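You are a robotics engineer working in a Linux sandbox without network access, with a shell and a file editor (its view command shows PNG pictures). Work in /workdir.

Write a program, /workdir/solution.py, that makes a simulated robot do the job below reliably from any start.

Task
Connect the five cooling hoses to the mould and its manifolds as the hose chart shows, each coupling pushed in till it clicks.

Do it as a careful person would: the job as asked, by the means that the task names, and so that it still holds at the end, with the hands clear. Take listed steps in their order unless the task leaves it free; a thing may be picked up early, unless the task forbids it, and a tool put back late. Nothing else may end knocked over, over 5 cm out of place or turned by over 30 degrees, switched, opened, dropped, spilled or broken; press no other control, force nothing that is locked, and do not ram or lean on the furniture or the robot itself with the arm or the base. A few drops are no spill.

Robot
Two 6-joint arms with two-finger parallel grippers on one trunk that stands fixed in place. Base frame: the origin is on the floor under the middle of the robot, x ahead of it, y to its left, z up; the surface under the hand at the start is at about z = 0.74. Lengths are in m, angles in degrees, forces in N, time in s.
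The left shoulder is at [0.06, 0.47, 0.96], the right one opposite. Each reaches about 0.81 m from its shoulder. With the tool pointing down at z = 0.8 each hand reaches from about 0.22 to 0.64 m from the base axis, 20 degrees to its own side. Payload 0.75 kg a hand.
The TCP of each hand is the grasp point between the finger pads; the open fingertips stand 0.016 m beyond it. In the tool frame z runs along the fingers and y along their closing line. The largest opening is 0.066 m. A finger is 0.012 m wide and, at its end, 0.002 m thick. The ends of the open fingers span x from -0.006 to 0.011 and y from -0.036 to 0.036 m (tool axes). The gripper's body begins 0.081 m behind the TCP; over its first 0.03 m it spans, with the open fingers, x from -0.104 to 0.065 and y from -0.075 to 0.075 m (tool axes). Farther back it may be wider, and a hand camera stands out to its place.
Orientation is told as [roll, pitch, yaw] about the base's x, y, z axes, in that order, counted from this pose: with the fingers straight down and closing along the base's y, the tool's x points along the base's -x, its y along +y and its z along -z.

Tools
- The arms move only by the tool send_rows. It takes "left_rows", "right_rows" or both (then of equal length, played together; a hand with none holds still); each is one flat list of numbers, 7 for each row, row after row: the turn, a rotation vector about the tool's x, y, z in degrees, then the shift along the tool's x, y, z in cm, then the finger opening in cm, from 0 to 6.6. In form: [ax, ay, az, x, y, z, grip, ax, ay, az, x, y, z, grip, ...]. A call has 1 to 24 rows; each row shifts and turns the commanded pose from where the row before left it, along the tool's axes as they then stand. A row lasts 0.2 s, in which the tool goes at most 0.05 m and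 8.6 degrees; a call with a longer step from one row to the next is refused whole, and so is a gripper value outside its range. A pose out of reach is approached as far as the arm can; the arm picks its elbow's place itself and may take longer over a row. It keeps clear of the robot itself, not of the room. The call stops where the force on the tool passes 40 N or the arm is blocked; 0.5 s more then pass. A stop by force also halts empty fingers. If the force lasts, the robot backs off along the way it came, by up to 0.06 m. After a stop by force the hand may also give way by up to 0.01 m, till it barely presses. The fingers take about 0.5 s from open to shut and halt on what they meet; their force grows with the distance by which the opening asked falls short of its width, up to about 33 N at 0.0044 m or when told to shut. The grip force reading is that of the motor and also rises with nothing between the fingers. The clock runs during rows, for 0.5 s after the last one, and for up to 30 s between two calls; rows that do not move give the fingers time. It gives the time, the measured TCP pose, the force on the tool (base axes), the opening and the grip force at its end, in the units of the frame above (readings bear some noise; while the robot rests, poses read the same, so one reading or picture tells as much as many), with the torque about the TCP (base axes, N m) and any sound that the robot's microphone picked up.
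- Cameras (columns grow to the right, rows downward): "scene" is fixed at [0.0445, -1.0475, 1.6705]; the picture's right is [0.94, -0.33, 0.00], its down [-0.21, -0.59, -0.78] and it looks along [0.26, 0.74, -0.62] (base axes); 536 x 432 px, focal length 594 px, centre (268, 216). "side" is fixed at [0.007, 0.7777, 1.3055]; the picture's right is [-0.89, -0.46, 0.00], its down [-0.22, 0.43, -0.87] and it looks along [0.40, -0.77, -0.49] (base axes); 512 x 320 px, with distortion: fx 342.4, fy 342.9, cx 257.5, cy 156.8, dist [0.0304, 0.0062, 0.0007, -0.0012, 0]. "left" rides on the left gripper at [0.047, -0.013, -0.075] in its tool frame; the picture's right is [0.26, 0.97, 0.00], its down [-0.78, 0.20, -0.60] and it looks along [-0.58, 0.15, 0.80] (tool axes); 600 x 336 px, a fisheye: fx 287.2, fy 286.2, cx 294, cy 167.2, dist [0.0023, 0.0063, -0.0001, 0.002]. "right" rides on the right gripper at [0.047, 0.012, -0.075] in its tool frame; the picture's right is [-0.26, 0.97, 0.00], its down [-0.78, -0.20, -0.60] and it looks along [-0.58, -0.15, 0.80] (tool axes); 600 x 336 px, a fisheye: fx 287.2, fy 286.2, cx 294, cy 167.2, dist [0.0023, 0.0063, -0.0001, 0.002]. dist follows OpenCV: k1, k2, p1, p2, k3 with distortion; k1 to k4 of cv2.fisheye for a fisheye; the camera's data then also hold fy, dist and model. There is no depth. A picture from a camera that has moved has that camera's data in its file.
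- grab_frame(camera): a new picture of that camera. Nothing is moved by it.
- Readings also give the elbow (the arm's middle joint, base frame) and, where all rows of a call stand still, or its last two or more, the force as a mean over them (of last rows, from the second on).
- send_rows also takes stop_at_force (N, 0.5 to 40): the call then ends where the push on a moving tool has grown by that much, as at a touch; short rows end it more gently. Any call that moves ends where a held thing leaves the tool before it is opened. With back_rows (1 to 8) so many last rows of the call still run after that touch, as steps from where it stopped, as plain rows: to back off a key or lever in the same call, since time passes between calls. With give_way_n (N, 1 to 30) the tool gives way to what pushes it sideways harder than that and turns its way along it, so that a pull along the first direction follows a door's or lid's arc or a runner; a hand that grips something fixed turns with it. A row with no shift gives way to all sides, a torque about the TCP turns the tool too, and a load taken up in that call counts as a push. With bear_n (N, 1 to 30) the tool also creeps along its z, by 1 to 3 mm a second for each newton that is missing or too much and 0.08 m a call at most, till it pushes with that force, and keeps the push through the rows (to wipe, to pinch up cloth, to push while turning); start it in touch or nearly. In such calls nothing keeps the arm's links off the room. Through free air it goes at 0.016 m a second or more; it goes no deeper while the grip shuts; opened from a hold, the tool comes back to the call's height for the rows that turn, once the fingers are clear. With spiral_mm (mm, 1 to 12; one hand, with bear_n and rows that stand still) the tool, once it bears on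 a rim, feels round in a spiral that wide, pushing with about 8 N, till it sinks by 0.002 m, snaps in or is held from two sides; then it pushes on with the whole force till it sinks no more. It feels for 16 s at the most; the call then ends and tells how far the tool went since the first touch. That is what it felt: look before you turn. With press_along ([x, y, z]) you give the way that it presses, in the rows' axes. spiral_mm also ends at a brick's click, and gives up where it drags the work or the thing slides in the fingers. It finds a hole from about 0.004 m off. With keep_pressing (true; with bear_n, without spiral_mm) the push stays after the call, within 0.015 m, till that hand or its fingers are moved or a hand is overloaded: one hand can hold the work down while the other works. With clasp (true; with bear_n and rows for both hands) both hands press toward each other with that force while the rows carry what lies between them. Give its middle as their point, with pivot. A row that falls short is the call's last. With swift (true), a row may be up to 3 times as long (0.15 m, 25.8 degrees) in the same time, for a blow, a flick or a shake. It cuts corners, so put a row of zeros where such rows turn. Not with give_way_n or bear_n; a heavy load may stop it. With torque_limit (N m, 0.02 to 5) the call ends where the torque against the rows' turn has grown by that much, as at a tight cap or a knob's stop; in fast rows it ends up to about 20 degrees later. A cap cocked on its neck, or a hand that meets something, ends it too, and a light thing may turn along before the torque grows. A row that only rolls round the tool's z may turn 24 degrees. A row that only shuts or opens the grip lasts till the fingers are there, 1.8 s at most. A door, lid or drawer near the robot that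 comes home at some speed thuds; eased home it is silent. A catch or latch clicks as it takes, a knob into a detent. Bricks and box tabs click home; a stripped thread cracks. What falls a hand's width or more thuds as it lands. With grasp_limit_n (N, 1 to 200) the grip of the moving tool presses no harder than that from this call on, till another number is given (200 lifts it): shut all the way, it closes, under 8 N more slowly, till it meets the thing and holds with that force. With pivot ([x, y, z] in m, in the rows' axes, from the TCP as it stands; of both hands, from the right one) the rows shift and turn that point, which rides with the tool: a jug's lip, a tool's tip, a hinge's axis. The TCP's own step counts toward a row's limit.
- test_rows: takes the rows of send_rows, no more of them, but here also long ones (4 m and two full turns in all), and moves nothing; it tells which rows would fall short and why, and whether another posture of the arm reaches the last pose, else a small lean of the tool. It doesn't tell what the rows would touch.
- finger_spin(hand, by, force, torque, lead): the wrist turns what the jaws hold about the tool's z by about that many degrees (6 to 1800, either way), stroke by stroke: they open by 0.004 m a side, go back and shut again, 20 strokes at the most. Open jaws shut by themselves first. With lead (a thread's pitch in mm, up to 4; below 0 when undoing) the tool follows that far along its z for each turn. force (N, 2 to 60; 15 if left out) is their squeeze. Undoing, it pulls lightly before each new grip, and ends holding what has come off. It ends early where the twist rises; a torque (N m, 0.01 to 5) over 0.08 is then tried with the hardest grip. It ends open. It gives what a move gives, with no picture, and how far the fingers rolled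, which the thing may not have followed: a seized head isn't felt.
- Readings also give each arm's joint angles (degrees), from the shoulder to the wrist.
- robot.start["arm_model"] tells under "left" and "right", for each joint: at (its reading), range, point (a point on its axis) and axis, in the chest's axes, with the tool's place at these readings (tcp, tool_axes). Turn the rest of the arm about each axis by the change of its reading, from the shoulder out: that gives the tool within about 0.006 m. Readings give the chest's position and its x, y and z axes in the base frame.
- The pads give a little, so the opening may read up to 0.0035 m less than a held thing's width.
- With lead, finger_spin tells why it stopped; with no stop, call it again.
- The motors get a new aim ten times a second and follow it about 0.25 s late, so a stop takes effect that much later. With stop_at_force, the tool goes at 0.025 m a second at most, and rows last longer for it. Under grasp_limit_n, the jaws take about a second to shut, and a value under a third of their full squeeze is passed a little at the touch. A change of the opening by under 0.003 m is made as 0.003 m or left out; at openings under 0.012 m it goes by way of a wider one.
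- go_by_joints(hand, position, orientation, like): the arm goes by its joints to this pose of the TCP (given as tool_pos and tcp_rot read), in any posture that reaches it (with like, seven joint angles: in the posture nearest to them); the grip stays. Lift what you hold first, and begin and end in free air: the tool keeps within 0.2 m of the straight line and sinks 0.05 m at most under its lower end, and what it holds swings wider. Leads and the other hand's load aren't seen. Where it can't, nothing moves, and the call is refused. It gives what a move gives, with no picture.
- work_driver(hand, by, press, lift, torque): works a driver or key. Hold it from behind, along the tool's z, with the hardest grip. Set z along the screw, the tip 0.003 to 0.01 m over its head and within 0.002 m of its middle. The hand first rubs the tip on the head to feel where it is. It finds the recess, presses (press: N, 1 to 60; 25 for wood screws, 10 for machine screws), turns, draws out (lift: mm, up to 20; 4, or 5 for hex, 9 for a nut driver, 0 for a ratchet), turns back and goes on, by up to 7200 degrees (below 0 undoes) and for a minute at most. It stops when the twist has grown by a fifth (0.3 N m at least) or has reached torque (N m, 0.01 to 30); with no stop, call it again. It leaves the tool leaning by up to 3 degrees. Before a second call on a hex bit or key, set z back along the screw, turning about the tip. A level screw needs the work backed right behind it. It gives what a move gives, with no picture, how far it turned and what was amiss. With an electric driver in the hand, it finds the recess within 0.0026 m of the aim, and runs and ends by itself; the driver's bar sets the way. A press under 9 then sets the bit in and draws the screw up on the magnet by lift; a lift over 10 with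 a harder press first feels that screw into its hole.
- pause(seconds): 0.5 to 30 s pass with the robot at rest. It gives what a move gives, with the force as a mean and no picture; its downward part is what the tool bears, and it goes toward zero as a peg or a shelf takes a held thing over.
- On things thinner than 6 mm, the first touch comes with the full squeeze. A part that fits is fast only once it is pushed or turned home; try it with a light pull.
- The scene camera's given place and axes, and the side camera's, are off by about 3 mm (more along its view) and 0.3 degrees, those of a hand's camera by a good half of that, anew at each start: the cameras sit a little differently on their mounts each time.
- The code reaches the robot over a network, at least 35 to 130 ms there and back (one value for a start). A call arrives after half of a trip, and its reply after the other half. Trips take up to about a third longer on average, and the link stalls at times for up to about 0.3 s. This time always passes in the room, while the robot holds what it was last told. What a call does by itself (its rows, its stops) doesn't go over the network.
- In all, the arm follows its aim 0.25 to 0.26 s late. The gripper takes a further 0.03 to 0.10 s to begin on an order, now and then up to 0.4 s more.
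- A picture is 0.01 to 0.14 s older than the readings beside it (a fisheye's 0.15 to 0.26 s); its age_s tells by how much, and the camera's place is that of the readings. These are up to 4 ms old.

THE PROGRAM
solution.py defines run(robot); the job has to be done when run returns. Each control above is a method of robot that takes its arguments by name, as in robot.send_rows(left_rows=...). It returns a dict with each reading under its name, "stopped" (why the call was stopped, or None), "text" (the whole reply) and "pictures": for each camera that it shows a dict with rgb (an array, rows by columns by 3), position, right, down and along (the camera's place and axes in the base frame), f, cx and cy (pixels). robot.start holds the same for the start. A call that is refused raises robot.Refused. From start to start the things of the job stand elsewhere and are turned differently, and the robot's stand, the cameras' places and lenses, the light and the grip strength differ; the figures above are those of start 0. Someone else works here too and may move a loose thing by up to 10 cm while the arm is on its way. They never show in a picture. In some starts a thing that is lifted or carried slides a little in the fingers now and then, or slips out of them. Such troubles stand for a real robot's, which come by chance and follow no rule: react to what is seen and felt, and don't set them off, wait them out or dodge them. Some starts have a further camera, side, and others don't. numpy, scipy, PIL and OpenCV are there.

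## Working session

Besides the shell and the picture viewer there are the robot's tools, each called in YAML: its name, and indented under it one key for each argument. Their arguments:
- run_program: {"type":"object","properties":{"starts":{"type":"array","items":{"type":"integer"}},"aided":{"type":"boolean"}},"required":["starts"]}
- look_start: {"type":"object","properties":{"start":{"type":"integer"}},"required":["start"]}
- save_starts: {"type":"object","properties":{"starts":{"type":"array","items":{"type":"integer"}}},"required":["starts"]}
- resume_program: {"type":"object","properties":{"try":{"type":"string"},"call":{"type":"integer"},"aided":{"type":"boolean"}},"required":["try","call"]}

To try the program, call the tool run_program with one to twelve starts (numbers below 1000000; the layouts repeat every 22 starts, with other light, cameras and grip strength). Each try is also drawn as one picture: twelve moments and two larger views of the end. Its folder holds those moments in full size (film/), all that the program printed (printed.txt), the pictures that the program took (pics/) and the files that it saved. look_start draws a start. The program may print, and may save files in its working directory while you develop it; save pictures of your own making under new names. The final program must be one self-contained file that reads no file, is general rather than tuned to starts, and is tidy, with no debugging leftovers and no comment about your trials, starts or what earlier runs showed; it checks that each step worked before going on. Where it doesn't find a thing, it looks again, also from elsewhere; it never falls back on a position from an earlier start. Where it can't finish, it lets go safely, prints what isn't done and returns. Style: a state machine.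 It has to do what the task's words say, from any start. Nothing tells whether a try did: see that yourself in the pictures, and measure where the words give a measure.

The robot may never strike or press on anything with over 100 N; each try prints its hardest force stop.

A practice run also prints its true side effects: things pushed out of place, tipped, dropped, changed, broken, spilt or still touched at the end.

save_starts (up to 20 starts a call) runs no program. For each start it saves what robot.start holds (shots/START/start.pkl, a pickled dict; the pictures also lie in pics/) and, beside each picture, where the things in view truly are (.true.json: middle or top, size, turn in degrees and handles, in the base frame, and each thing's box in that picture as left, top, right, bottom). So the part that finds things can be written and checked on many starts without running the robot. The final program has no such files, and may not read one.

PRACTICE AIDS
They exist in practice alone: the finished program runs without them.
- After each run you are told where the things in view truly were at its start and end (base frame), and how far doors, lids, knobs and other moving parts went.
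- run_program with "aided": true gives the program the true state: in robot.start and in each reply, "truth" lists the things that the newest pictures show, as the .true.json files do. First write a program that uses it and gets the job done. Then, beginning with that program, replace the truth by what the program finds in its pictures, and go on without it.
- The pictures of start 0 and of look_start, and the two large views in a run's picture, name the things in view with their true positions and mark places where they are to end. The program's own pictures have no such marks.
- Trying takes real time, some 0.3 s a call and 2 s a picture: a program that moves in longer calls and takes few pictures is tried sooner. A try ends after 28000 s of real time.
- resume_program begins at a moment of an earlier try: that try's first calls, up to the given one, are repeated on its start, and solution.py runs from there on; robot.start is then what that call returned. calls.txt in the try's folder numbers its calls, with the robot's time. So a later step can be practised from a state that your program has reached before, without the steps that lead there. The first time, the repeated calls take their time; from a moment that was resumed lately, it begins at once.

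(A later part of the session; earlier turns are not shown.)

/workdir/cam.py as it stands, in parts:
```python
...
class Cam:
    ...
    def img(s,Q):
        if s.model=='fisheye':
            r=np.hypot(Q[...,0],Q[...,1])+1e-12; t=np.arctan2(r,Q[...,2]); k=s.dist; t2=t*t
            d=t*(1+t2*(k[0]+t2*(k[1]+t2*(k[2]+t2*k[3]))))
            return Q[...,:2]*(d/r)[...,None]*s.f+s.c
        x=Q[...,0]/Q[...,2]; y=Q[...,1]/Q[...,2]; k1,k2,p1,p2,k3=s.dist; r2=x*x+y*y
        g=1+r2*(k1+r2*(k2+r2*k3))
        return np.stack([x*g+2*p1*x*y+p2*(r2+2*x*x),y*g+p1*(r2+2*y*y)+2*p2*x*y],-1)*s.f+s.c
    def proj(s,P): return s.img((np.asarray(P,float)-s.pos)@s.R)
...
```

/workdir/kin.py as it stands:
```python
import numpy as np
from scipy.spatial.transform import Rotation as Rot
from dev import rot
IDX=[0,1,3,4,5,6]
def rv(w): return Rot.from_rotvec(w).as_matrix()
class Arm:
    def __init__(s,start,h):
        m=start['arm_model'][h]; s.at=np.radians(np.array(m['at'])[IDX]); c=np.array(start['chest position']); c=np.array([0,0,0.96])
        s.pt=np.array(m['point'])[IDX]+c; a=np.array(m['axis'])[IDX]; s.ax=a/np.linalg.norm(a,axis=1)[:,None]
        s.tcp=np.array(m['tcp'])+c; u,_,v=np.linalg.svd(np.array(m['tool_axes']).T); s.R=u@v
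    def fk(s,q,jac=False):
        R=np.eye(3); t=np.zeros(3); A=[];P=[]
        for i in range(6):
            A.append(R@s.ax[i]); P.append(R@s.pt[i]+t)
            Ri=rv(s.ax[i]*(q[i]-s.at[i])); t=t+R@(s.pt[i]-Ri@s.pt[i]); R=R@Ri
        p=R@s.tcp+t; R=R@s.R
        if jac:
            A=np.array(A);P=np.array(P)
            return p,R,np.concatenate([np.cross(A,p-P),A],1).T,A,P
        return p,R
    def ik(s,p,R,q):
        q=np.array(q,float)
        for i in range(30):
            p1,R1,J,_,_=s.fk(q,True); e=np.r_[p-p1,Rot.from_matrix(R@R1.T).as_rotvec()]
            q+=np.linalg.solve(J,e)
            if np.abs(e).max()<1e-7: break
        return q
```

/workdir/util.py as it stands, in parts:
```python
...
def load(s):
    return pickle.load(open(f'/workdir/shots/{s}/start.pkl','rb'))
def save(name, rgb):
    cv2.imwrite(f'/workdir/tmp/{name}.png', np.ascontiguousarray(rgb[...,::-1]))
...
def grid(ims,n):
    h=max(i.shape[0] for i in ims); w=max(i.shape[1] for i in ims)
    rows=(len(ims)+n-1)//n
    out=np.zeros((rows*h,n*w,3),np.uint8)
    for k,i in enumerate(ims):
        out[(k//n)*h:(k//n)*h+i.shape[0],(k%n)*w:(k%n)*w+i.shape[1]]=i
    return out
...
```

View /workdir/tmp/c.png

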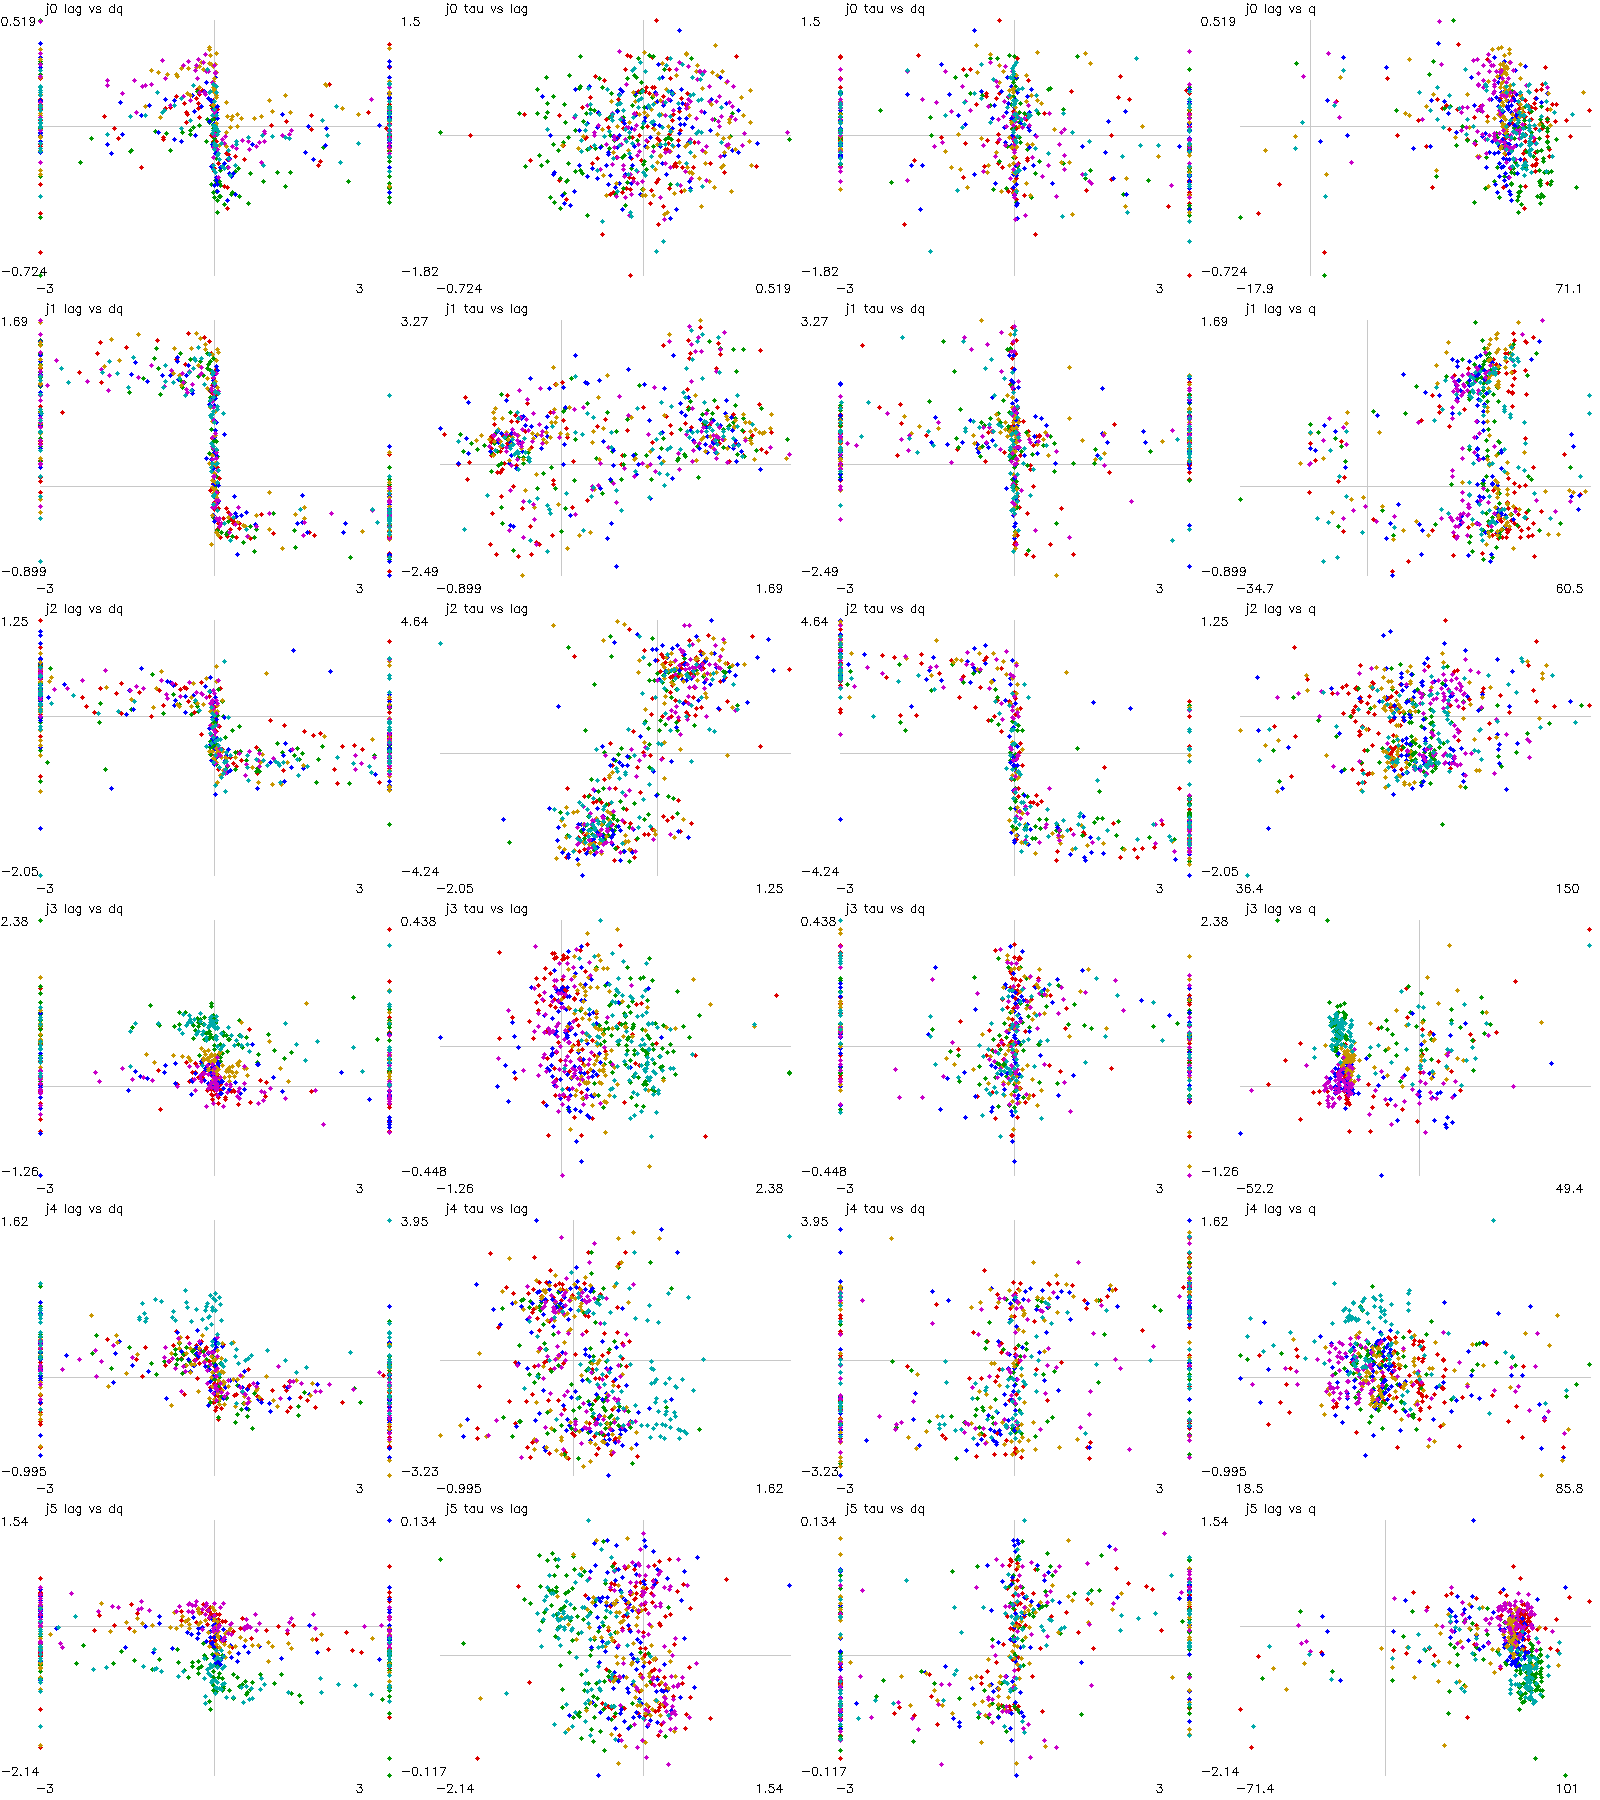

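```bash
cd /workdir; cat > rig0.py <<'E'
import numpy as np, cv2
from cam import *
from scipy.ndimage import map_coordinates
P0=dict(pitch=0.045,pz=0.045,hl=0.012,hR=0.011,hr=0.005,flz=0.073,flw=0.024,flh=0.024,tz=0.095,tlx=0.02,tlw=0.030,hw=0.14,
 ply=0.165,plx=-0.002,plz=0.012,
 my=0.23,mx=0.0,mp=0.047,mpz=0.045,mflz=0.073,mtz=0.095,mtlx=0.02,mhw=0.047,md=0.045,mlz=0.02,mlw=0.04,mlh=0.016,ry=0.23,rx=0.0)
def model(p):
    E=[] # point, tangent, outward direction, face normal, channel, sign(outside-inside), group
    def seg(a,b,out,n,ch,sg,k,g):
        a=np.array(a,float);b=np.array(b,float)
        for t in (np.arange(k)+0.5)/k*0.8+0.1: E.append(np.r_[a+t*(b-a),(b-a)/np.linalg.norm(b-a),out,n,ch,sg,g])
    def quad(c,u,v,n,ch,sg,k,g):
        c=np.array(c,float);u=np.array(u,float);v=np.array(v,float)
        for a,b in ((u,v),(-u,v),(v,u),(-v,u)): seg(c+a-b,c+a+b,a/np.linalg.norm(a),n,ch,sg,k,g)
    F=[-1,0,0];U=[0,0,1]
    def port(x,y,z):
        for a in np.arange(12)*np.pi/6:
            o=np.array([0,np.cos(a),np.sin(a)]); E.append(np.r_[np.array([x-p['hl'],y,z])+p['hr']*o,[0,-o[2],o[1]],o,F,1,1,0])
        for k in range(6):
            a=np.pi/2+k*np.pi/3;b=a+np.pi/3;m=a+np.pi/6
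            A=p['hR']*np.array([0,np.cos(a),np.sin(a)]);B=p['hR']*np.array([0,np.cos(b),np.sin(b)]);o=np.array([0,np.cos(m),np.sin(m)])
            c=np.array([x-p['hl'],y,z]); seg(c+A,c+B,o,-o,1,-1,2,1)
            c=np.array([x,y,z]); seg(c+A,c+B,o,o,1,-1,2,2)
    for i in range(6):
        y=(2.5-i)*p['pitch']; port(0,y,p['pz'])
        quad([0,y,p['flz']],[0,p['flw']/2,0],[0,0,p['flh']/2],F,0,-1,3,3)
        quad([p['tlx'],y,p['tz']],[0,p['tlw']/2,0],[p['tlw']/2,0,0],U,0,-1,3,4)
    for yc,x,ch in ((p['my'],p['mx'],2),(-p['ry'],p['rx'],3)):
        for y in (yc+p['mp']/2,yc-p['mp']/2):
            port(x,y,p['mpz'])
            quad([x,y,p['mflz']],[0,p['flw']/2,0],[0,0,p['flh']/2],F,0,-1,3,3)
            quad([x+p['mtlx'],y,p['mtz']],[0,p['tlw']/2,0],[p['tlw']/2,0,0],U,0,-1,3,4)
        quad([x,yc,p['mlz']],[0,p['mlw']/2,0],[0,0,p['mlh']/2],F,0,-1,3,5)
        for s in (1,-1):
            seg([x,yc+s*p['mhw'],0.005],[x,yc+s*p['mhw'],p['mtz']],[0,s,0],[0,-s,0],ch,-1,6,6)
            seg([x+p['md'],yc+s*p['mhw'],0.005],[x+p['md'],yc+s*p['mhw'],p['mtz']],[1,0,0],[0,s,0],ch,-1,6,6)
    seg([p['plx'],-p['ply'],0],[p['plx'],p['ply'],0],[0,0,-1],F,0,1,24,7)
    return np.array(E)
def chans(rgb):
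    f=cv2.GaussianBlur(rgb.astype(np.float32),(0,0),0.6); r,g,b=f[...,0],f[...,1],f[...,2]
    return np.stack([0.3*r+0.5*g+0.2*b,(r+g)/2-b,b-r,r-g]),f
def fmask(rgb):
    d=(cv2.GaussianBlur(rgb,(0,0),1).max(2)<45).astype(np.uint8)
    d=cv2.morphologyEx(d,cv2.MORPH_OPEN,np.ones((3,3)))
    n,l,st,_=cv2.connectedComponentsWithStats(d); keep=st[:,4]>2500; keep[0]=False
    return cv2.dilate(keep[l].astype(np.uint8),np.ones((7,7)))>0
def search(c,C,mask,E,Rw,tw,rng):
    P=E[:,:3]@Rw.T+tw; T=E[:,3:6]@Rw.T; O=E[:,6:9]@Rw.T; N=E[:,9:12]@Rw.T
    v=c.pos-P; v/=np.linalg.norm(v,axis=1)[:,None]
    uv=c.proj(P); t=c.proj(P+1e-4*T)-uv; o=c.proj(P+1e-4*O)-uv
    n=np.stack([-t[:,1],t[:,0]],1); n/=np.linalg.norm(n,axis=1)[:,None]+1e-12; n*=np.sign((n*o).sum(1))[:,None]
    H,W=C.shape[1:]
    ok=((v*N).sum(1)>np.where(np.isin(E[:,14],(1,2,6)),0.02,0.2))&(uv[:,0]>4)&(uv[:,0]<W-5)&(uv[:,1]>4)&(uv[:,1]<H-5)&(-v@c.R[:,2]>0.3)&((v*np.array([-1,0,0])@Rw.T).sum(1)>0.1)
    i=np.where(ok)[0]; i=i[~mask[uv[i,1].astype(int),uv[i,0].astype(int)]]
    s=np.arange(-rng-1,rng+1.01,0.5); S=uv[i,None]+s[None,:,None]*n[i,None]
    pr=map_coordinates(C,[np.broadcast_to(E[i,12][:,None],S.shape[:2]),S[...,1],S[...,0]],order=1,mode='nearest')
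    g=(pr[:,2:]-pr[:,:-2])*E[i,13][:,None]; s=s[1:-1]
    k=np.argmax(g[:,1:-1]*np.exp(-0.5*(s[1:-1]/rng)**2),1)+1; r=np.arange(len(i)); a,b,cc=g[r,k-1],g[r,k],g[r,k+1]
    good=(b>4)&(b>=a)&(b>=cc); d=s[k]+0.25*(a-cc)/np.minimum(a-2*b+cc,-1e-6)
    return i[good],(uv[i]+d[:,None]*n[i])[good],n[i][good],len(i)
def fit(c,C,mask,E,Rw,tw,rngs=(8,6,4,3,2,2),prior=(0.05,0.01)):
    p0,R0=c.pos.copy(),c.R.copy()
    for rng in rngs:
        i,m,n,tot=search(c,C,mask,E,Rw,tw,rng)
        if len(i)<10: return None
        P=E[i,:3]@Rw.T+tw
        for it in range(4):
            def res(x): return ((c.img((P-c.pos-x[:3])@(Rot.from_rotvec(x[3:]).as_matrix()@c.R))-m)*n).sum(1)
            r=res(np.zeros(6)); J=np.stack([(res(np.eye(6)[k]*1e-5)-r)/1e-5 for k in range(6)],1)
            w=1/(1+(r/(rng*0.2))**2); Wp=np.diag([1/prior[1]**2]*3+[1/prior[0]**2]*3)*rng/2
            e=np.r_[c.pos-p0,Rot.from_matrix(c.R@R0.T).as_rotvec()]
            Hh=J.T@(J*w[:,None])+Wp; x=-np.linalg.solve(Hh,J.T@(w*r)+Wp@e)
            c.pos=c.pos+x[:3]; c.R=Rot.from_rotvec(x[3:]).as_matrix()@c.R
    return dict(i=i,m=m,n=n,r=r,tot=tot,inl=(np.abs(r)<0.7).sum(),H=Hh)
def coarse(c,C,mask,E,Rw,tw):
    G=[]
    for k in range(4):
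        b=cv2.GaussianBlur(C[k],(0,0),2.0); G.append(np.stack([cv2.Sobel(b,-1,1,0)/8,cv2.Sobel(b,-1,0,1)/8],-1)*(~cv2.dilate(mask.astype(np.uint8),np.ones((5,5))).astype(bool))[...,None])
    G=np.array(G); G=G/(np.linalg.norm(G,axis=-1,keepdims=True)+4)
    P=E[:,:3]@Rw.T+tw; T=E[:,3:6]@Rw.T; O=E[:,6:9]@Rw.T; N=E[:,9:12]@Rw.T
    v=c.pos-P; ok=(v*N).sum(1)>0; P,T,O,E=P[ok],T[ok],O[ok],E[ok]
    uv=c.proj(P); t=c.proj(P+1e-4*T)-uv; o=c.proj(P+1e-4*O)-uv
    n=np.stack([-t[:,1],t[:,0]],1); n/=np.linalg.norm(n,axis=1)[:,None]+1e-12; n*=(np.sign((n*o).sum(1))*E[:,13])[:,None]
    Q=(P-c.pos)@c.R; best=(-1e9,)
    for a in np.arange(-8,8.1,0.7):
        W=np.radians(np.array([[a,b,g] for b in np.arange(-8,8.1,0.7) for g in np.arange(-6,6.1,1.5)])); Rs=Rot.from_rotvec(W).as_matrix()
        u=np.round(c.img(Q@Rs)).astype(int); ins=(u[...,0]>=0)&(u[...,0]<G.shape[2])&(u[...,1]>=0)&(u[...,1]<G.shape[1])
        u[~ins]=0; sc=((G[E[:,12].astype(int)[None],u[...,1],u[...,0]]*n).sum(-1)*ins).sum(1)
        k=sc.argmax()
        if sc[k]>best[0]: best=(sc[k],Rs[k])
    c.R=c.R@best[1]
def overlay(c,E,Rw,tw,k=2,f=None):
    im=cv2.resize(c.rgb,None,fx=k,fy=k,interpolation=cv2.INTER_CUBIC)
    P=E[:,:3]@Rw.T+tw; ok=((c.pos-P)*(E[:,9:12]@Rw.T)).sum(1)>0
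    for u in c.proj(P[ok]): cv2.circle(im,tuple(np.round((u+0.5)*k-0.5).astype(int)),1,(0,255,0),-1)
    return im
E
cat > an2.py <<'E'
from util import *
from rig0 import *
L=pickle.load(open('runs/006_start0/log.pkl','rb'))
pics=[(c,p) for n,k,r,_ in L[1:] if n=='grab_frame' for c,p in r['pictures'].items() if c in('left','right')]
E=model(P0); Rw=np.eye(3); tw=np.array([0.535,0.004,0.74]); ims=[]
for cn,p in [pics[i] for i in (1,4,14,20)]:
    c=Cam(p); ims.append(overlay(c,E,Rw,tw,1.4)); C,_=chans(c.rgb); m=fmask(c.rgb); coarse(c,C,m,E,Rw,tw); f=fit(c,C,m,E,Rw,tw); print(f['inl'],f['tot'],c.pos-p['position'],np.degrees(Rot.from_matrix(c.R@Cam(p).R.T).as_rotvec())); ims.append(overlay(c,E,Rw,tw,1.4))
save('c',grid(ims,2))
E
python3 an2.py
```

```text
58 171 [-0.00242545  0.00398123 -0.00208959] [-0.07725702  0.31082892 -3.36475209]
112 434 [-0.00857432  0.00522644 -0.01300851] [ 1.44288713 -3.26546619 -2.24153296]
60 154 [-0.00191953  0.00196583  0.0006586 ] [ 1.19739616  0.39688443 -1.16301197]
66 188 [-0.00620876  0.00711475 -0.01513575] [ 1.01183037 -3.80781819 -2.78041526]
```

View /workdir/tmp/c.png

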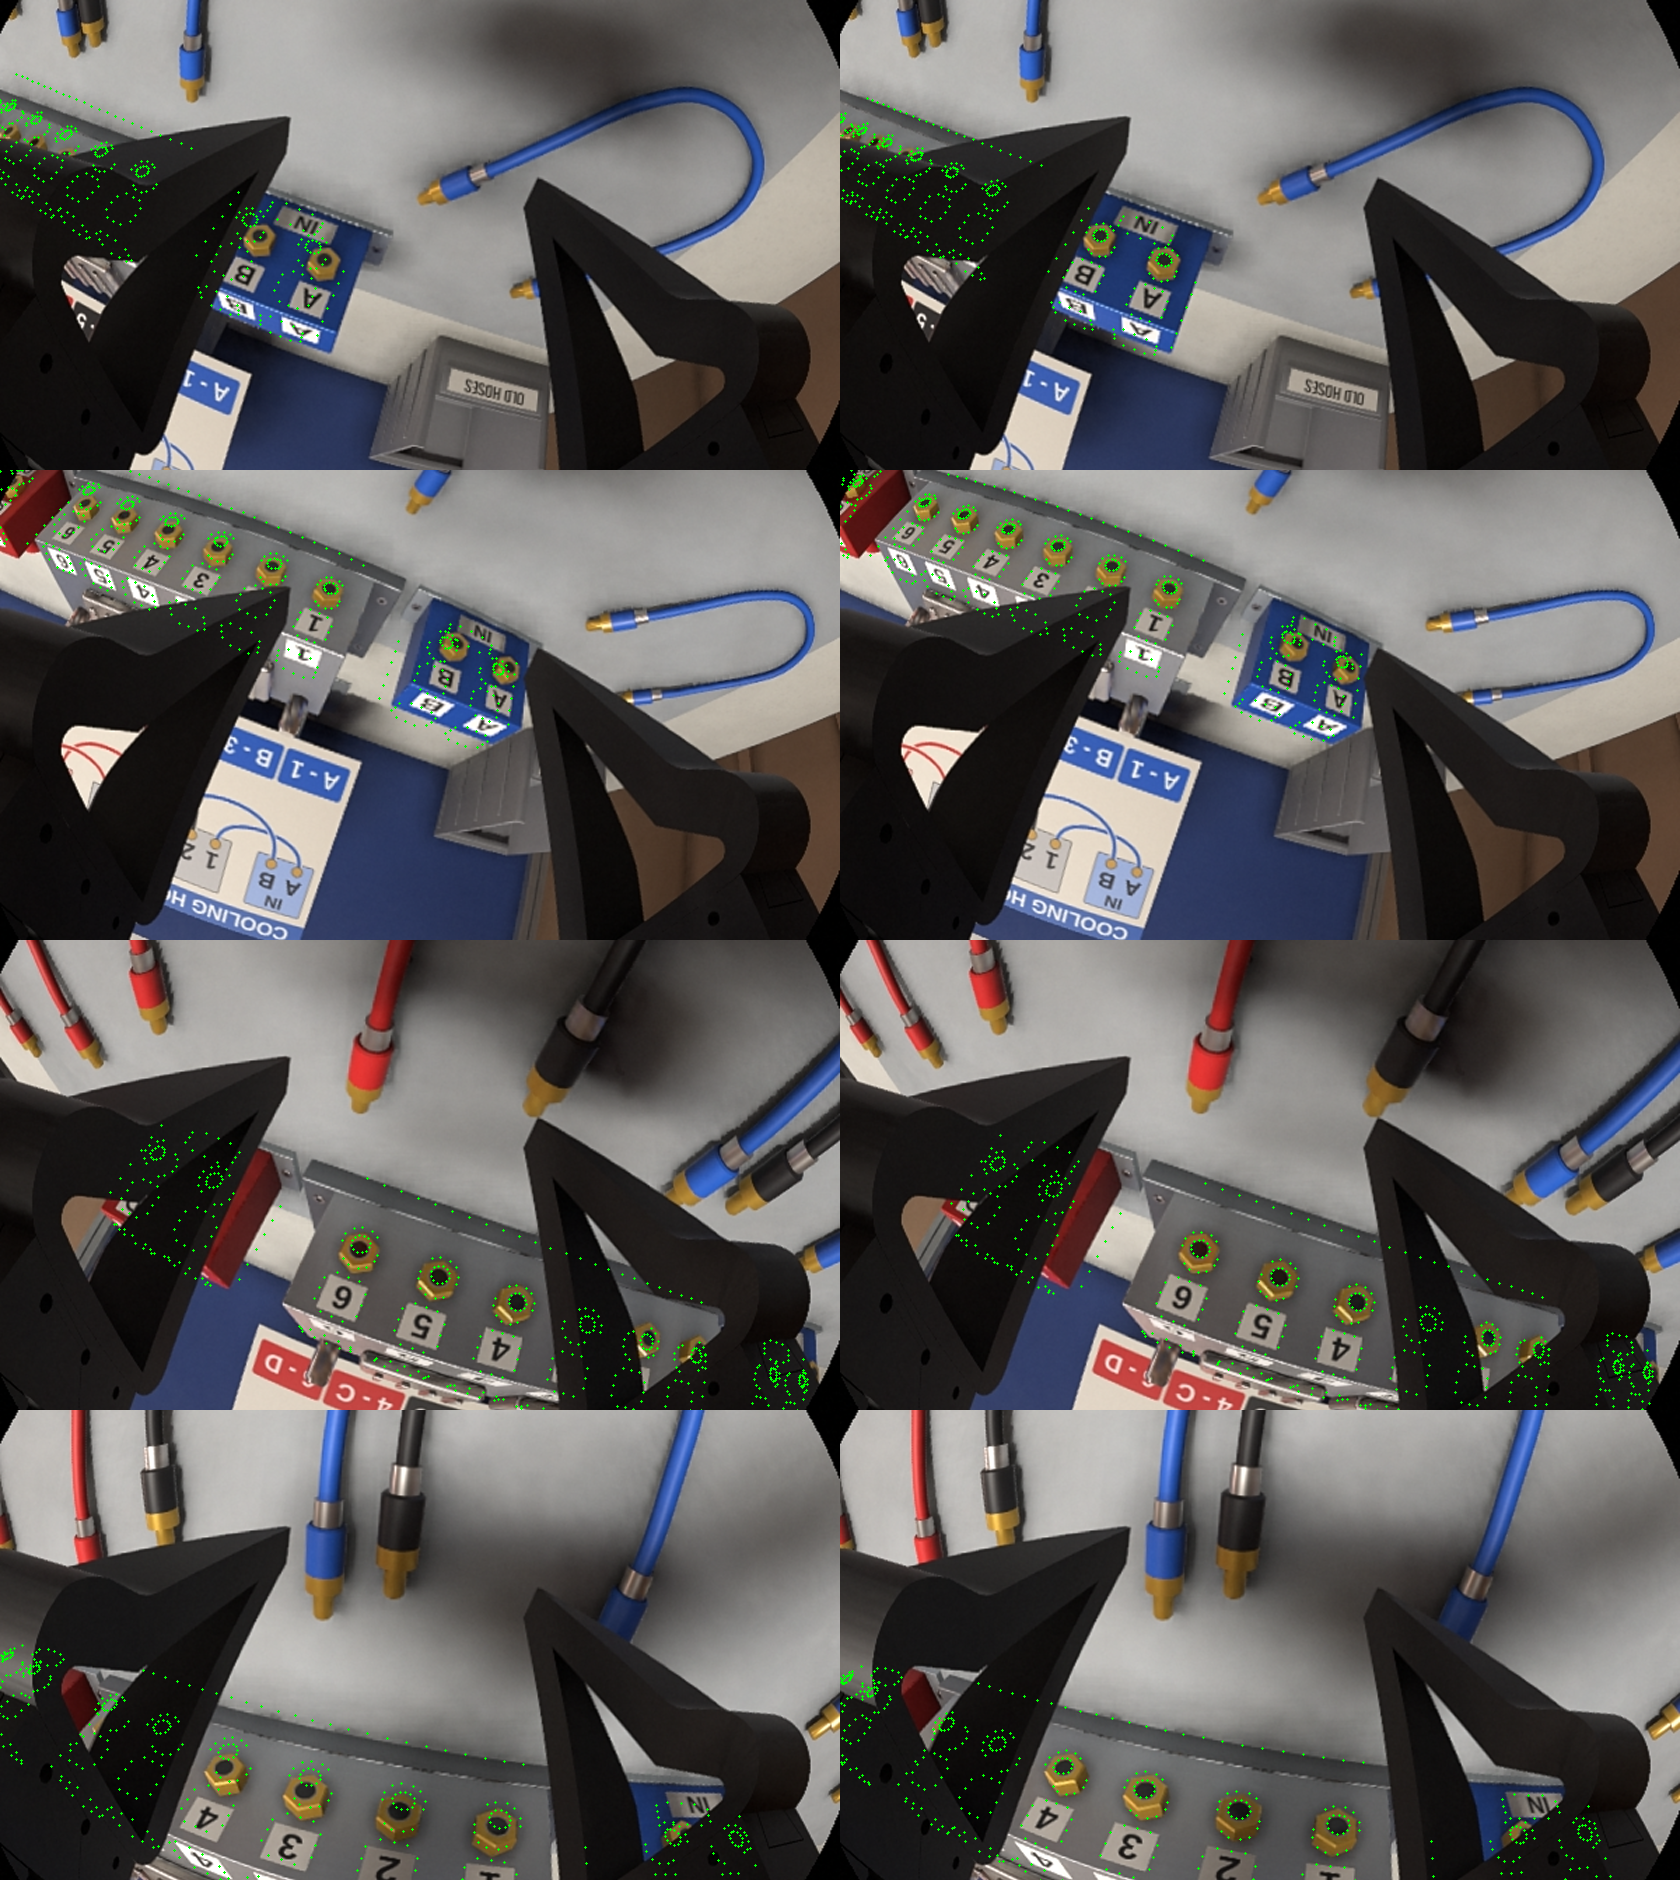

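```bash
cd /workdir; cat > an3.py <<'E'
from util import *
from rig0 import *
import sys
np.set_printoptions(precision=2,suppress=True,linewidth=200)
L=pickle.load(open('runs/006_start0/log.pkl','rb'))
pics=[(c,p) for n,k,r,_ in L[1:] if n=='grab_frame' for c,p in r['pictures'].items() if c in('left','right')]
pics=pics[:32]+pics[45:77]
p=dict(P0); p.update(hl=0.010,hr=0.0045,hR=0.0105,my=0.235,ry=0.235,plx=-0.005,mlw=0.036)
Rw=np.eye(3); tw=np.array([0.535,0.004,0.74])
keys=[k for k in p if k not in('pitch','ply','plz')]
V=[]
E=model(p)
for cn,q in pics:
    c=Cam(q); C,_=chans(c.rgb); m=fmask(c.rgb); coarse(c,C,m,E,Rw,tw); V.append((c,C,m))
for rng in (6,5,4,4,3,3,2,2,2,1.5):
    E=model(p); dE=np.stack([(model({**p,k:p[k]+1e-5})[:,:3]-E[:,:3])/1e-5 for k in keys],-1)
    S=np.eye(len(keys))/0.01**2; b=np.zeros(len(keys)); fr=[]
    for c,C,m in V:
        f=fit(c,C,m,E,Rw,tw,rngs=(rng,rng))
        if f is None or f['inl']<40: continue
        fr.append(f['inl']/f['tot'])
        i=f['i']; P=E[i,:3]+tw
        def res(x,d=0): return ((c.img((P+d-c.pos-x[:3])@(Rot.from_rotvec(x[3:]).as_matrix()@c.R))-f['m'])*f['n']).sum(1)
        r=res(np.zeros(6)); J=np.stack([(res(np.eye(6)[k]*1e-5)-r)/1e-5 for k in range(6)],1)
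        K=np.einsum('ij,ijk->ik',-J[:,:3],dE[i]); w=1/(1+(r/(rng*0.25))**2)
        A=np.linalg.inv(J.T@(J*w[:,None])+np.eye(6)); B=J.T@(K*w[:,None])
        S+=K.T@(K*w[:,None])-B.T@A@B; b+=K.T@(w*r)-B.T@A@(J.T@(w*r))
    x=-np.linalg.solve(S,b)*1.3
    for k,v in zip(keys,x): p[k]+=v
    print(rng,len(fr),np.mean(fr),{k:round(float(v)*1e3,2) for k,v in p.items()})
pickle.dump(p,open('tmp/p.pkl','wb'))
E=model(p)
save('c',grid([overlay(V[i][0],E,Rw,tw,1.4) for i in (4,14,20,36,40,50)],2))
E
python3 an3.py
```

```text
6 55 0.4000841271827801 {'pitch': 45.0, 'pz': 48.94, 'hl': 10.25, 'hR': 10.63, 'hr': 5.45, 'flz': 75.84, 'flw': 21.89, 'flh': 22.67, 'tz': 97.24, 'tlx': 20.13, 'tlw': 29.41, 'hw': 140.0, 'ply': 165.0, 'plx': -2.25, 'plz': 12.0, 'my': 238.55, 'mx': 0.19, 'mp': 47.32, 'mpz': 48.47, 'mflz': 75.08, 'mtz': 95.27, 'mtlx': 22.81, 'mhw': 47.28, 'md': 45.2, 'mlz': 19.58, 'mlw': 42.25, 'mlh': 17.8, 'ry': 239.21, 'rx': 0.66}
5 61 0.6120640028037608 {'pitch': 45.0, 'pz': 49.95, 'hl': 10.28, 'hR': 10.64, 'hr': 5.3, 'flz': 75.95, 'flw': 22.26, 'flh': 20.87, 'tz': 97.27, 'tlx': 20.29, 'tlw': 28.76, 'hw': 140.0, 'ply': 165.0, 'plx': -0.49, 'plz': 12.0, 'my': 238.84, 'mx': 0.01, 'mp': 47.19, 'mpz': 49.83, 'mflz': 75.75, 'mtz': 94.67, 'mtlx': 23.53, 'mhw': 47.25, 'md': 44.72, 'mlz': 20.87, 'mlw': 44.76, 'mlh': 18.8, 'ry': 238.93, 'rx': 0.27}
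4 63 0.7256231506442797 {'pitch': 45.0, 'pz': 50.47, 'hl': 10.27, 'hR': 10.64, 'hr': 5.43, 'flz': 76.09, 'flw': 22.16, 'flh': 20.25, 'tz': 95.77, 'tlx': 22.64, 'tlw': 27.6, 'hw': 140.0, 'ply': 165.0, 'plx': 0.3, 'plz': 12.0, 'my': 238.38, 'mx': -0.2, 'mp': 47.01, 'mpz': 50.49, 'mflz': 76.16, 'mtz': 93.42, 'mtlx': 23.9, 'mhw': 47.11, 'md': 44.6, 'mlz': 21.63, 'mlw': 44.35, 'mlh': 18.56, 'ry': 238.58, 'rx': -0.13}
4 64 0.7542779807686402 {'pitch': 45.0, 'pz': 50.39, 'hl': 10.29, 'hR': 10.64, 'hr': 5.42, 'flz': 76.07, 'flw': 22.18, 'flh': 20.35, 'tz': 93.26, 'tlx': 26.78, 'tlw': 26.58, 'hw': 140.0, 'ply': 165.0, 'plx': 0.36, 'plz': 12.0, 'my': 238.55, 'mx': -0.19, 'mp': 47.0, 'mpz': 50.41, 'mflz': 76.1, 'mtz': 92.43, 'mtlx': 22.39, 'mhw': 47.11, 'md': 44.41, 'mlz': 21.61, 'mlw': 44.32, 'mlh': 18.59, 'ry': 238.51, 'rx': -0.16}
3 64 0.7517189667735843 {'pitch': 45.0, 'pz': 50.36, 'hl': 10.29, 'hR': 10.64, 'hr': 5.43, 'flz': 76.03, 'flw': 22.16, 'flh': 20.33, 'tz': 92.09, 'tlx': 29.26, 'tlw': 26.66, 'hw': 140.0, 'ply': 165.0, 'plx': 0.14, 'plz': 12.0, 'my': 238.36, 'mx': -0.3, 'mp': 46.92, 'mpz': 50.49, 'mflz': 76.11, 'mtz': 92.25, 'mtlx': 17.96, 'mhw': 47.04, 'md': 44.39, 'mlz': 21.63, 'mlw': 44.26, 'mlh': 18.6, 'ry': 238.37, 'rx': -0.34}
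3 64 0.7769510551035316 {'pitch': 45.0, 'pz': 50.1, 'hl': 10.3, 'hR': 10.64, 'hr': 5.43, 'flz': 75.77, 'flw': 22.16, 'flh': 20.34, 'tz': 91.71, 'tlx': 29.52, 'tlw': 26.68, 'hw': 140.0, 'ply': 165.0, 'plx': -0.18, 'plz': 12.0, 'my': 238.33, 'mx': -0.34, 'mp': 46.9, 'mpz': 50.25, 'mflz': 75.85, 'mtz': 92.13, 'mtlx': 17.64, 'mhw': 47.04, 'md': 44.32, 'mlz': 21.39, 'mlw': 44.28, 'mlh': 18.6, 'ry': 238.35, 'rx': -0.35}
2 64 0.727130780637346 {'pitch': 45.0, 'pz': 50.39, 'hl': 10.31, 'hR': 10.64, 'hr': 5.43, 'flz': 76.05, 'flw': 22.16, 'flh': 20.34, 'tz': 92.03, 'tlx': 29.67, 'tlw': 26.7, 'hw': 140.0, 'ply': 165.0, 'plx': 0.15, 'plz': 12.0, 'my': 238.31, 'mx': -0.38, 'mp': 46.9, 'mpz': 50.56, 'mflz': 76.16, 'mtz': 92.42, 'mtlx': 17.66, 'mhw': 47.04, 'md': 44.28, 'mlz': 21.69, 'mlw': 44.25, 'mlh': 18.62, 'ry': 238.3, 'rx': -0.35}
2 64 0.727207492288602 {'pitch': 45.0, 'pz': 50.51, 'hl': 10.32, 'hR': 10.63, 'hr': 5.44, 'flz': 76.15, 'flw': 22.16, 'flh': 20.35, 'tz': 92.13, 'tlx': 29.83, 'tlw': 26.71, 'hw': 140.0, 'ply': 165.0, 'plx': 0.24, 'plz': 12.0, 'my': 238.33, 'mx': -0.36, 'mp': 46.9, 'mpz': 50.66, 'mflz': 76.25, 'mtz': 92.53, 'mtlx': 17.64, 'mhw': 47.04, 'md': 44.33, 'mlz': 21.75, 'mlw': 44.29, 'mlh': 18.63, 'ry': 238.32, 'rx': -0.34}
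2 64 0.7253678180616908 {'pitch': 45.0, 'pz': 50.56, 'hl': 10.32, 'hR': 10.63, 'hr': 5.43, 'flz': 76.2, 'flw': 22.16, 'flh': 20.35, 'tz': 92.18, 'tlx': 29.94, 'tlw': 26.71, 'hw': 140.0, 'ply': 165.0, 'plx': 0.3, 'plz': 12.0, 'my': 238.36, 'mx': -0.35, 'mp': 46.91, 'mpz': 50.7, 'mflz': 76.29, 'mtz': 92.57, 'mtlx': 17.65, 'mhw': 47.04, 'md': 44.37, 'mlz': 21.79, 'mlw': 44.3, 'mlh': 18.63, 'ry': 238.32, 'rx': -0.32}
1.5 63 0.671125945056025 {'pitch': 45.0, 'pz': 50.62, 'hl': 10.32, 'hR': 10.64, 'hr': 5.43, 'flz': 76.26, 'flw': 22.16, 'flh': 20.34, 'tz': 92.26, 'tlx': 29.96, 'tlw': 26.7, 'hw': 140.0, 'ply': 165.0, 'plx': 0.42, 'plz': 12.0, 'my': 238.36, 'mx': -0.33, 'mp': 46.9, 'mpz': 50.78, 'mflz': 76.35, 'mtz': 92.63, 'mtlx': 17.65, 'mhw': 46.99, 'md': 44.43, 'mlz': 21.88, 'mlw': 44.27, 'mlh': 18.63, 'ry': 238.29, 'rx': -0.35}
```

View /workdir/tmp/c.png

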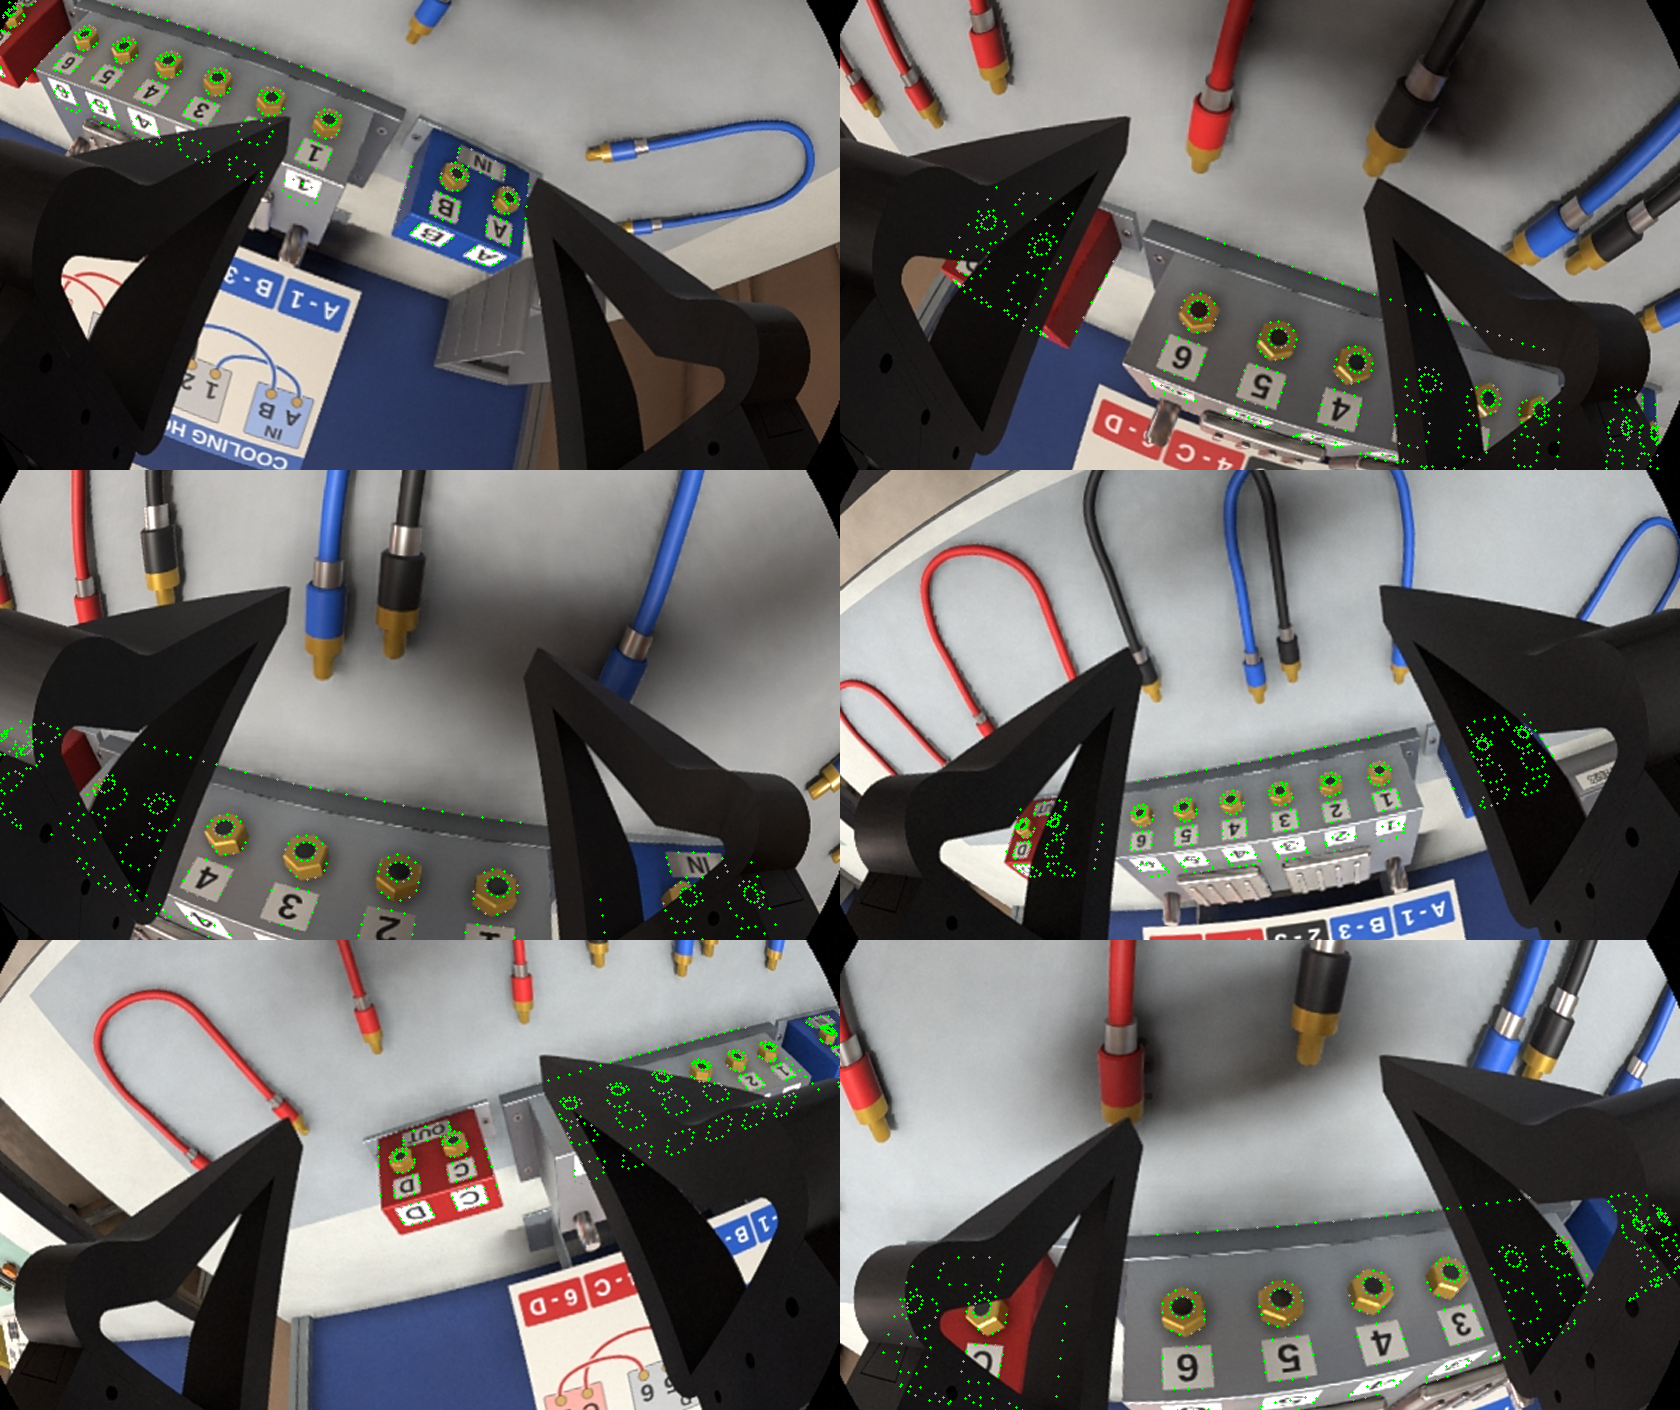

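```bash
cd /workdir; sed -i "s/^p=dict(P0); p.update(.*/p=pickle.load(open('tmp\/p.pkl','rb')); s=0.044\/p['pitch']; p={k:v*s for k,v in p.items()}; p['tlx']=0.017; p['tz']=0.0905/; s/for rng in (6,5,4,4,3,3,2,2,2,1.5)/for rng in (4,3,3,2,2,2,1.5)/" an3.py; python3 an3.py | tail -2; cat > an4.py <<'E'
from util import *
from rig0 import *
from kin import *
np.set_printoptions(precision=2,suppress=True,linewidth=200)
p=pickle.load(open('tmp/p.pkl','rb')); E=model(p)
def mould_fixed(pics):
    # exhaustive search of the mould pose in the fixed cameras
    best=None; G=[]
    for q in pics:
        c=Cam(q); C,_=chans(c.rgb); G.append((c,cv2.GaussianBlur(C[1],(0,0),1.0)-cv2.GaussianBlur(C[1],(0,0),5.0),C))
    ys=[(2.5-i)*p['pitch'] for i in range(6)]+[s*p['my']+t*p['mp']/2 for s in(1,-1) for t in(1,-1)]
    Q=np.array([[-0.005,y,p['pz']] for y in ys])
    X,Y,A=np.meshgrid(np.arange(0.44,0.66,0.003),np.arange(-0.15,0.15,0.003),np.radians(np.arange(-20,20.1,1)),indexing='ij'); X,Y,A=X.ravel(),Y.ravel(),A.ravel()
    P=np.stack([X[:,None]+np.cos(A)[:,None]*Q[:,0]-np.sin(A)[:,None]*Q[:,1],Y[:,None]+np.sin(A)[:,None]*Q[:,0]+np.cos(A)[:,None]*Q[:,1],0*X[:,None]+0.74+Q[:,2]],-1)
    sc=0
    for c,g,C in G:
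        u=c.proj(P); sc=sc+np.clip(map_coordinates(g,[u[...,1],u[...,0]],order=0),-5,20).sum(1)
    k=sc.argmax(); return X[k],Y[k],A[k]
if __name__=='__main__':
  for s in range(22):
    d=load(s)['pictures']; x,y,a=mould_fixed([d['scene'],d['side']]); print(s,round(x,3),round(y,3),round(np.degrees(a)))
E
python3 an4.py
```

```text
2 64 0.7769117727963752 {'pitch': 44.0, 'pz': 49.78, 'hl': 10.08, 'hR': 10.4, 'hr': 5.32, 'flz': 74.85, 'flw': 21.66, 'flh': 19.86, 'tz': 90.82, 'tlx': 17.29, 'tlw': 26.01, 'hw': 136.89, 'ply': 161.33, 'plx': 0.98, 'plz': 11.73, 'my': 232.98, 'mx': -0.35, 'mp': 45.85, 'mpz': 49.94, 'mflz': 74.95, 'mtz': 90.93, 'mtlx': 17.13, 'mhw': 45.97, 'md': 43.24, 'mlz': 21.77, 'mlw': 43.29, 'mlh': 18.14, 'ry': 232.98, 'rx': -0.35}
1.5 64 0.7086565910779954 {'pitch': 44.0, 'pz': 49.75, 'hl': 10.05, 'hR': 10.41, 'hr': 5.31, 'flz': 74.82, 'flw': 21.66, 'flh': 19.85, 'tz': 90.79, 'tlx': 17.32, 'tlw': 26.01, 'hw': 136.89, 'ply': 161.33, 'plx': 1.0, 'plz': 11.73, 'my': 232.98, 'mx': -0.32, 'mp': 45.83, 'mpz': 49.92, 'mflz': 74.92, 'mtz': 90.9, 'mtlx': 17.12, 'mhw': 45.94, 'md': 43.31, 'mlz': 21.76, 'mlw': 43.27, 'mlh': 18.15, 'ry': 232.94, 'rx': -0.37}
0 0.542 0.003 1
1 0.539 0.042 0
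2 0.485 0.099 0
3 0.536 0.042 0
4 0.542 0.054 1
5 0.539 -0.051 0
6 0.533 0.048 0
7 0.539 0.102 1
8 0.539 0.099 1
9 0.533 0.045 0
10 0.536 0.051 1
11 0.539 0.09 0
12 0.539 0.054 0
13 0.536 0.054 1
14 0.533 0.054 1
15 0.539 0.045 1
16 0.539 0.048 0
17 0.542 0.054 1
18 0.536 0.096 0
19 0.536 0.06 1
20 0.539 -0.048 0
21 0.542 -0.06 0
```

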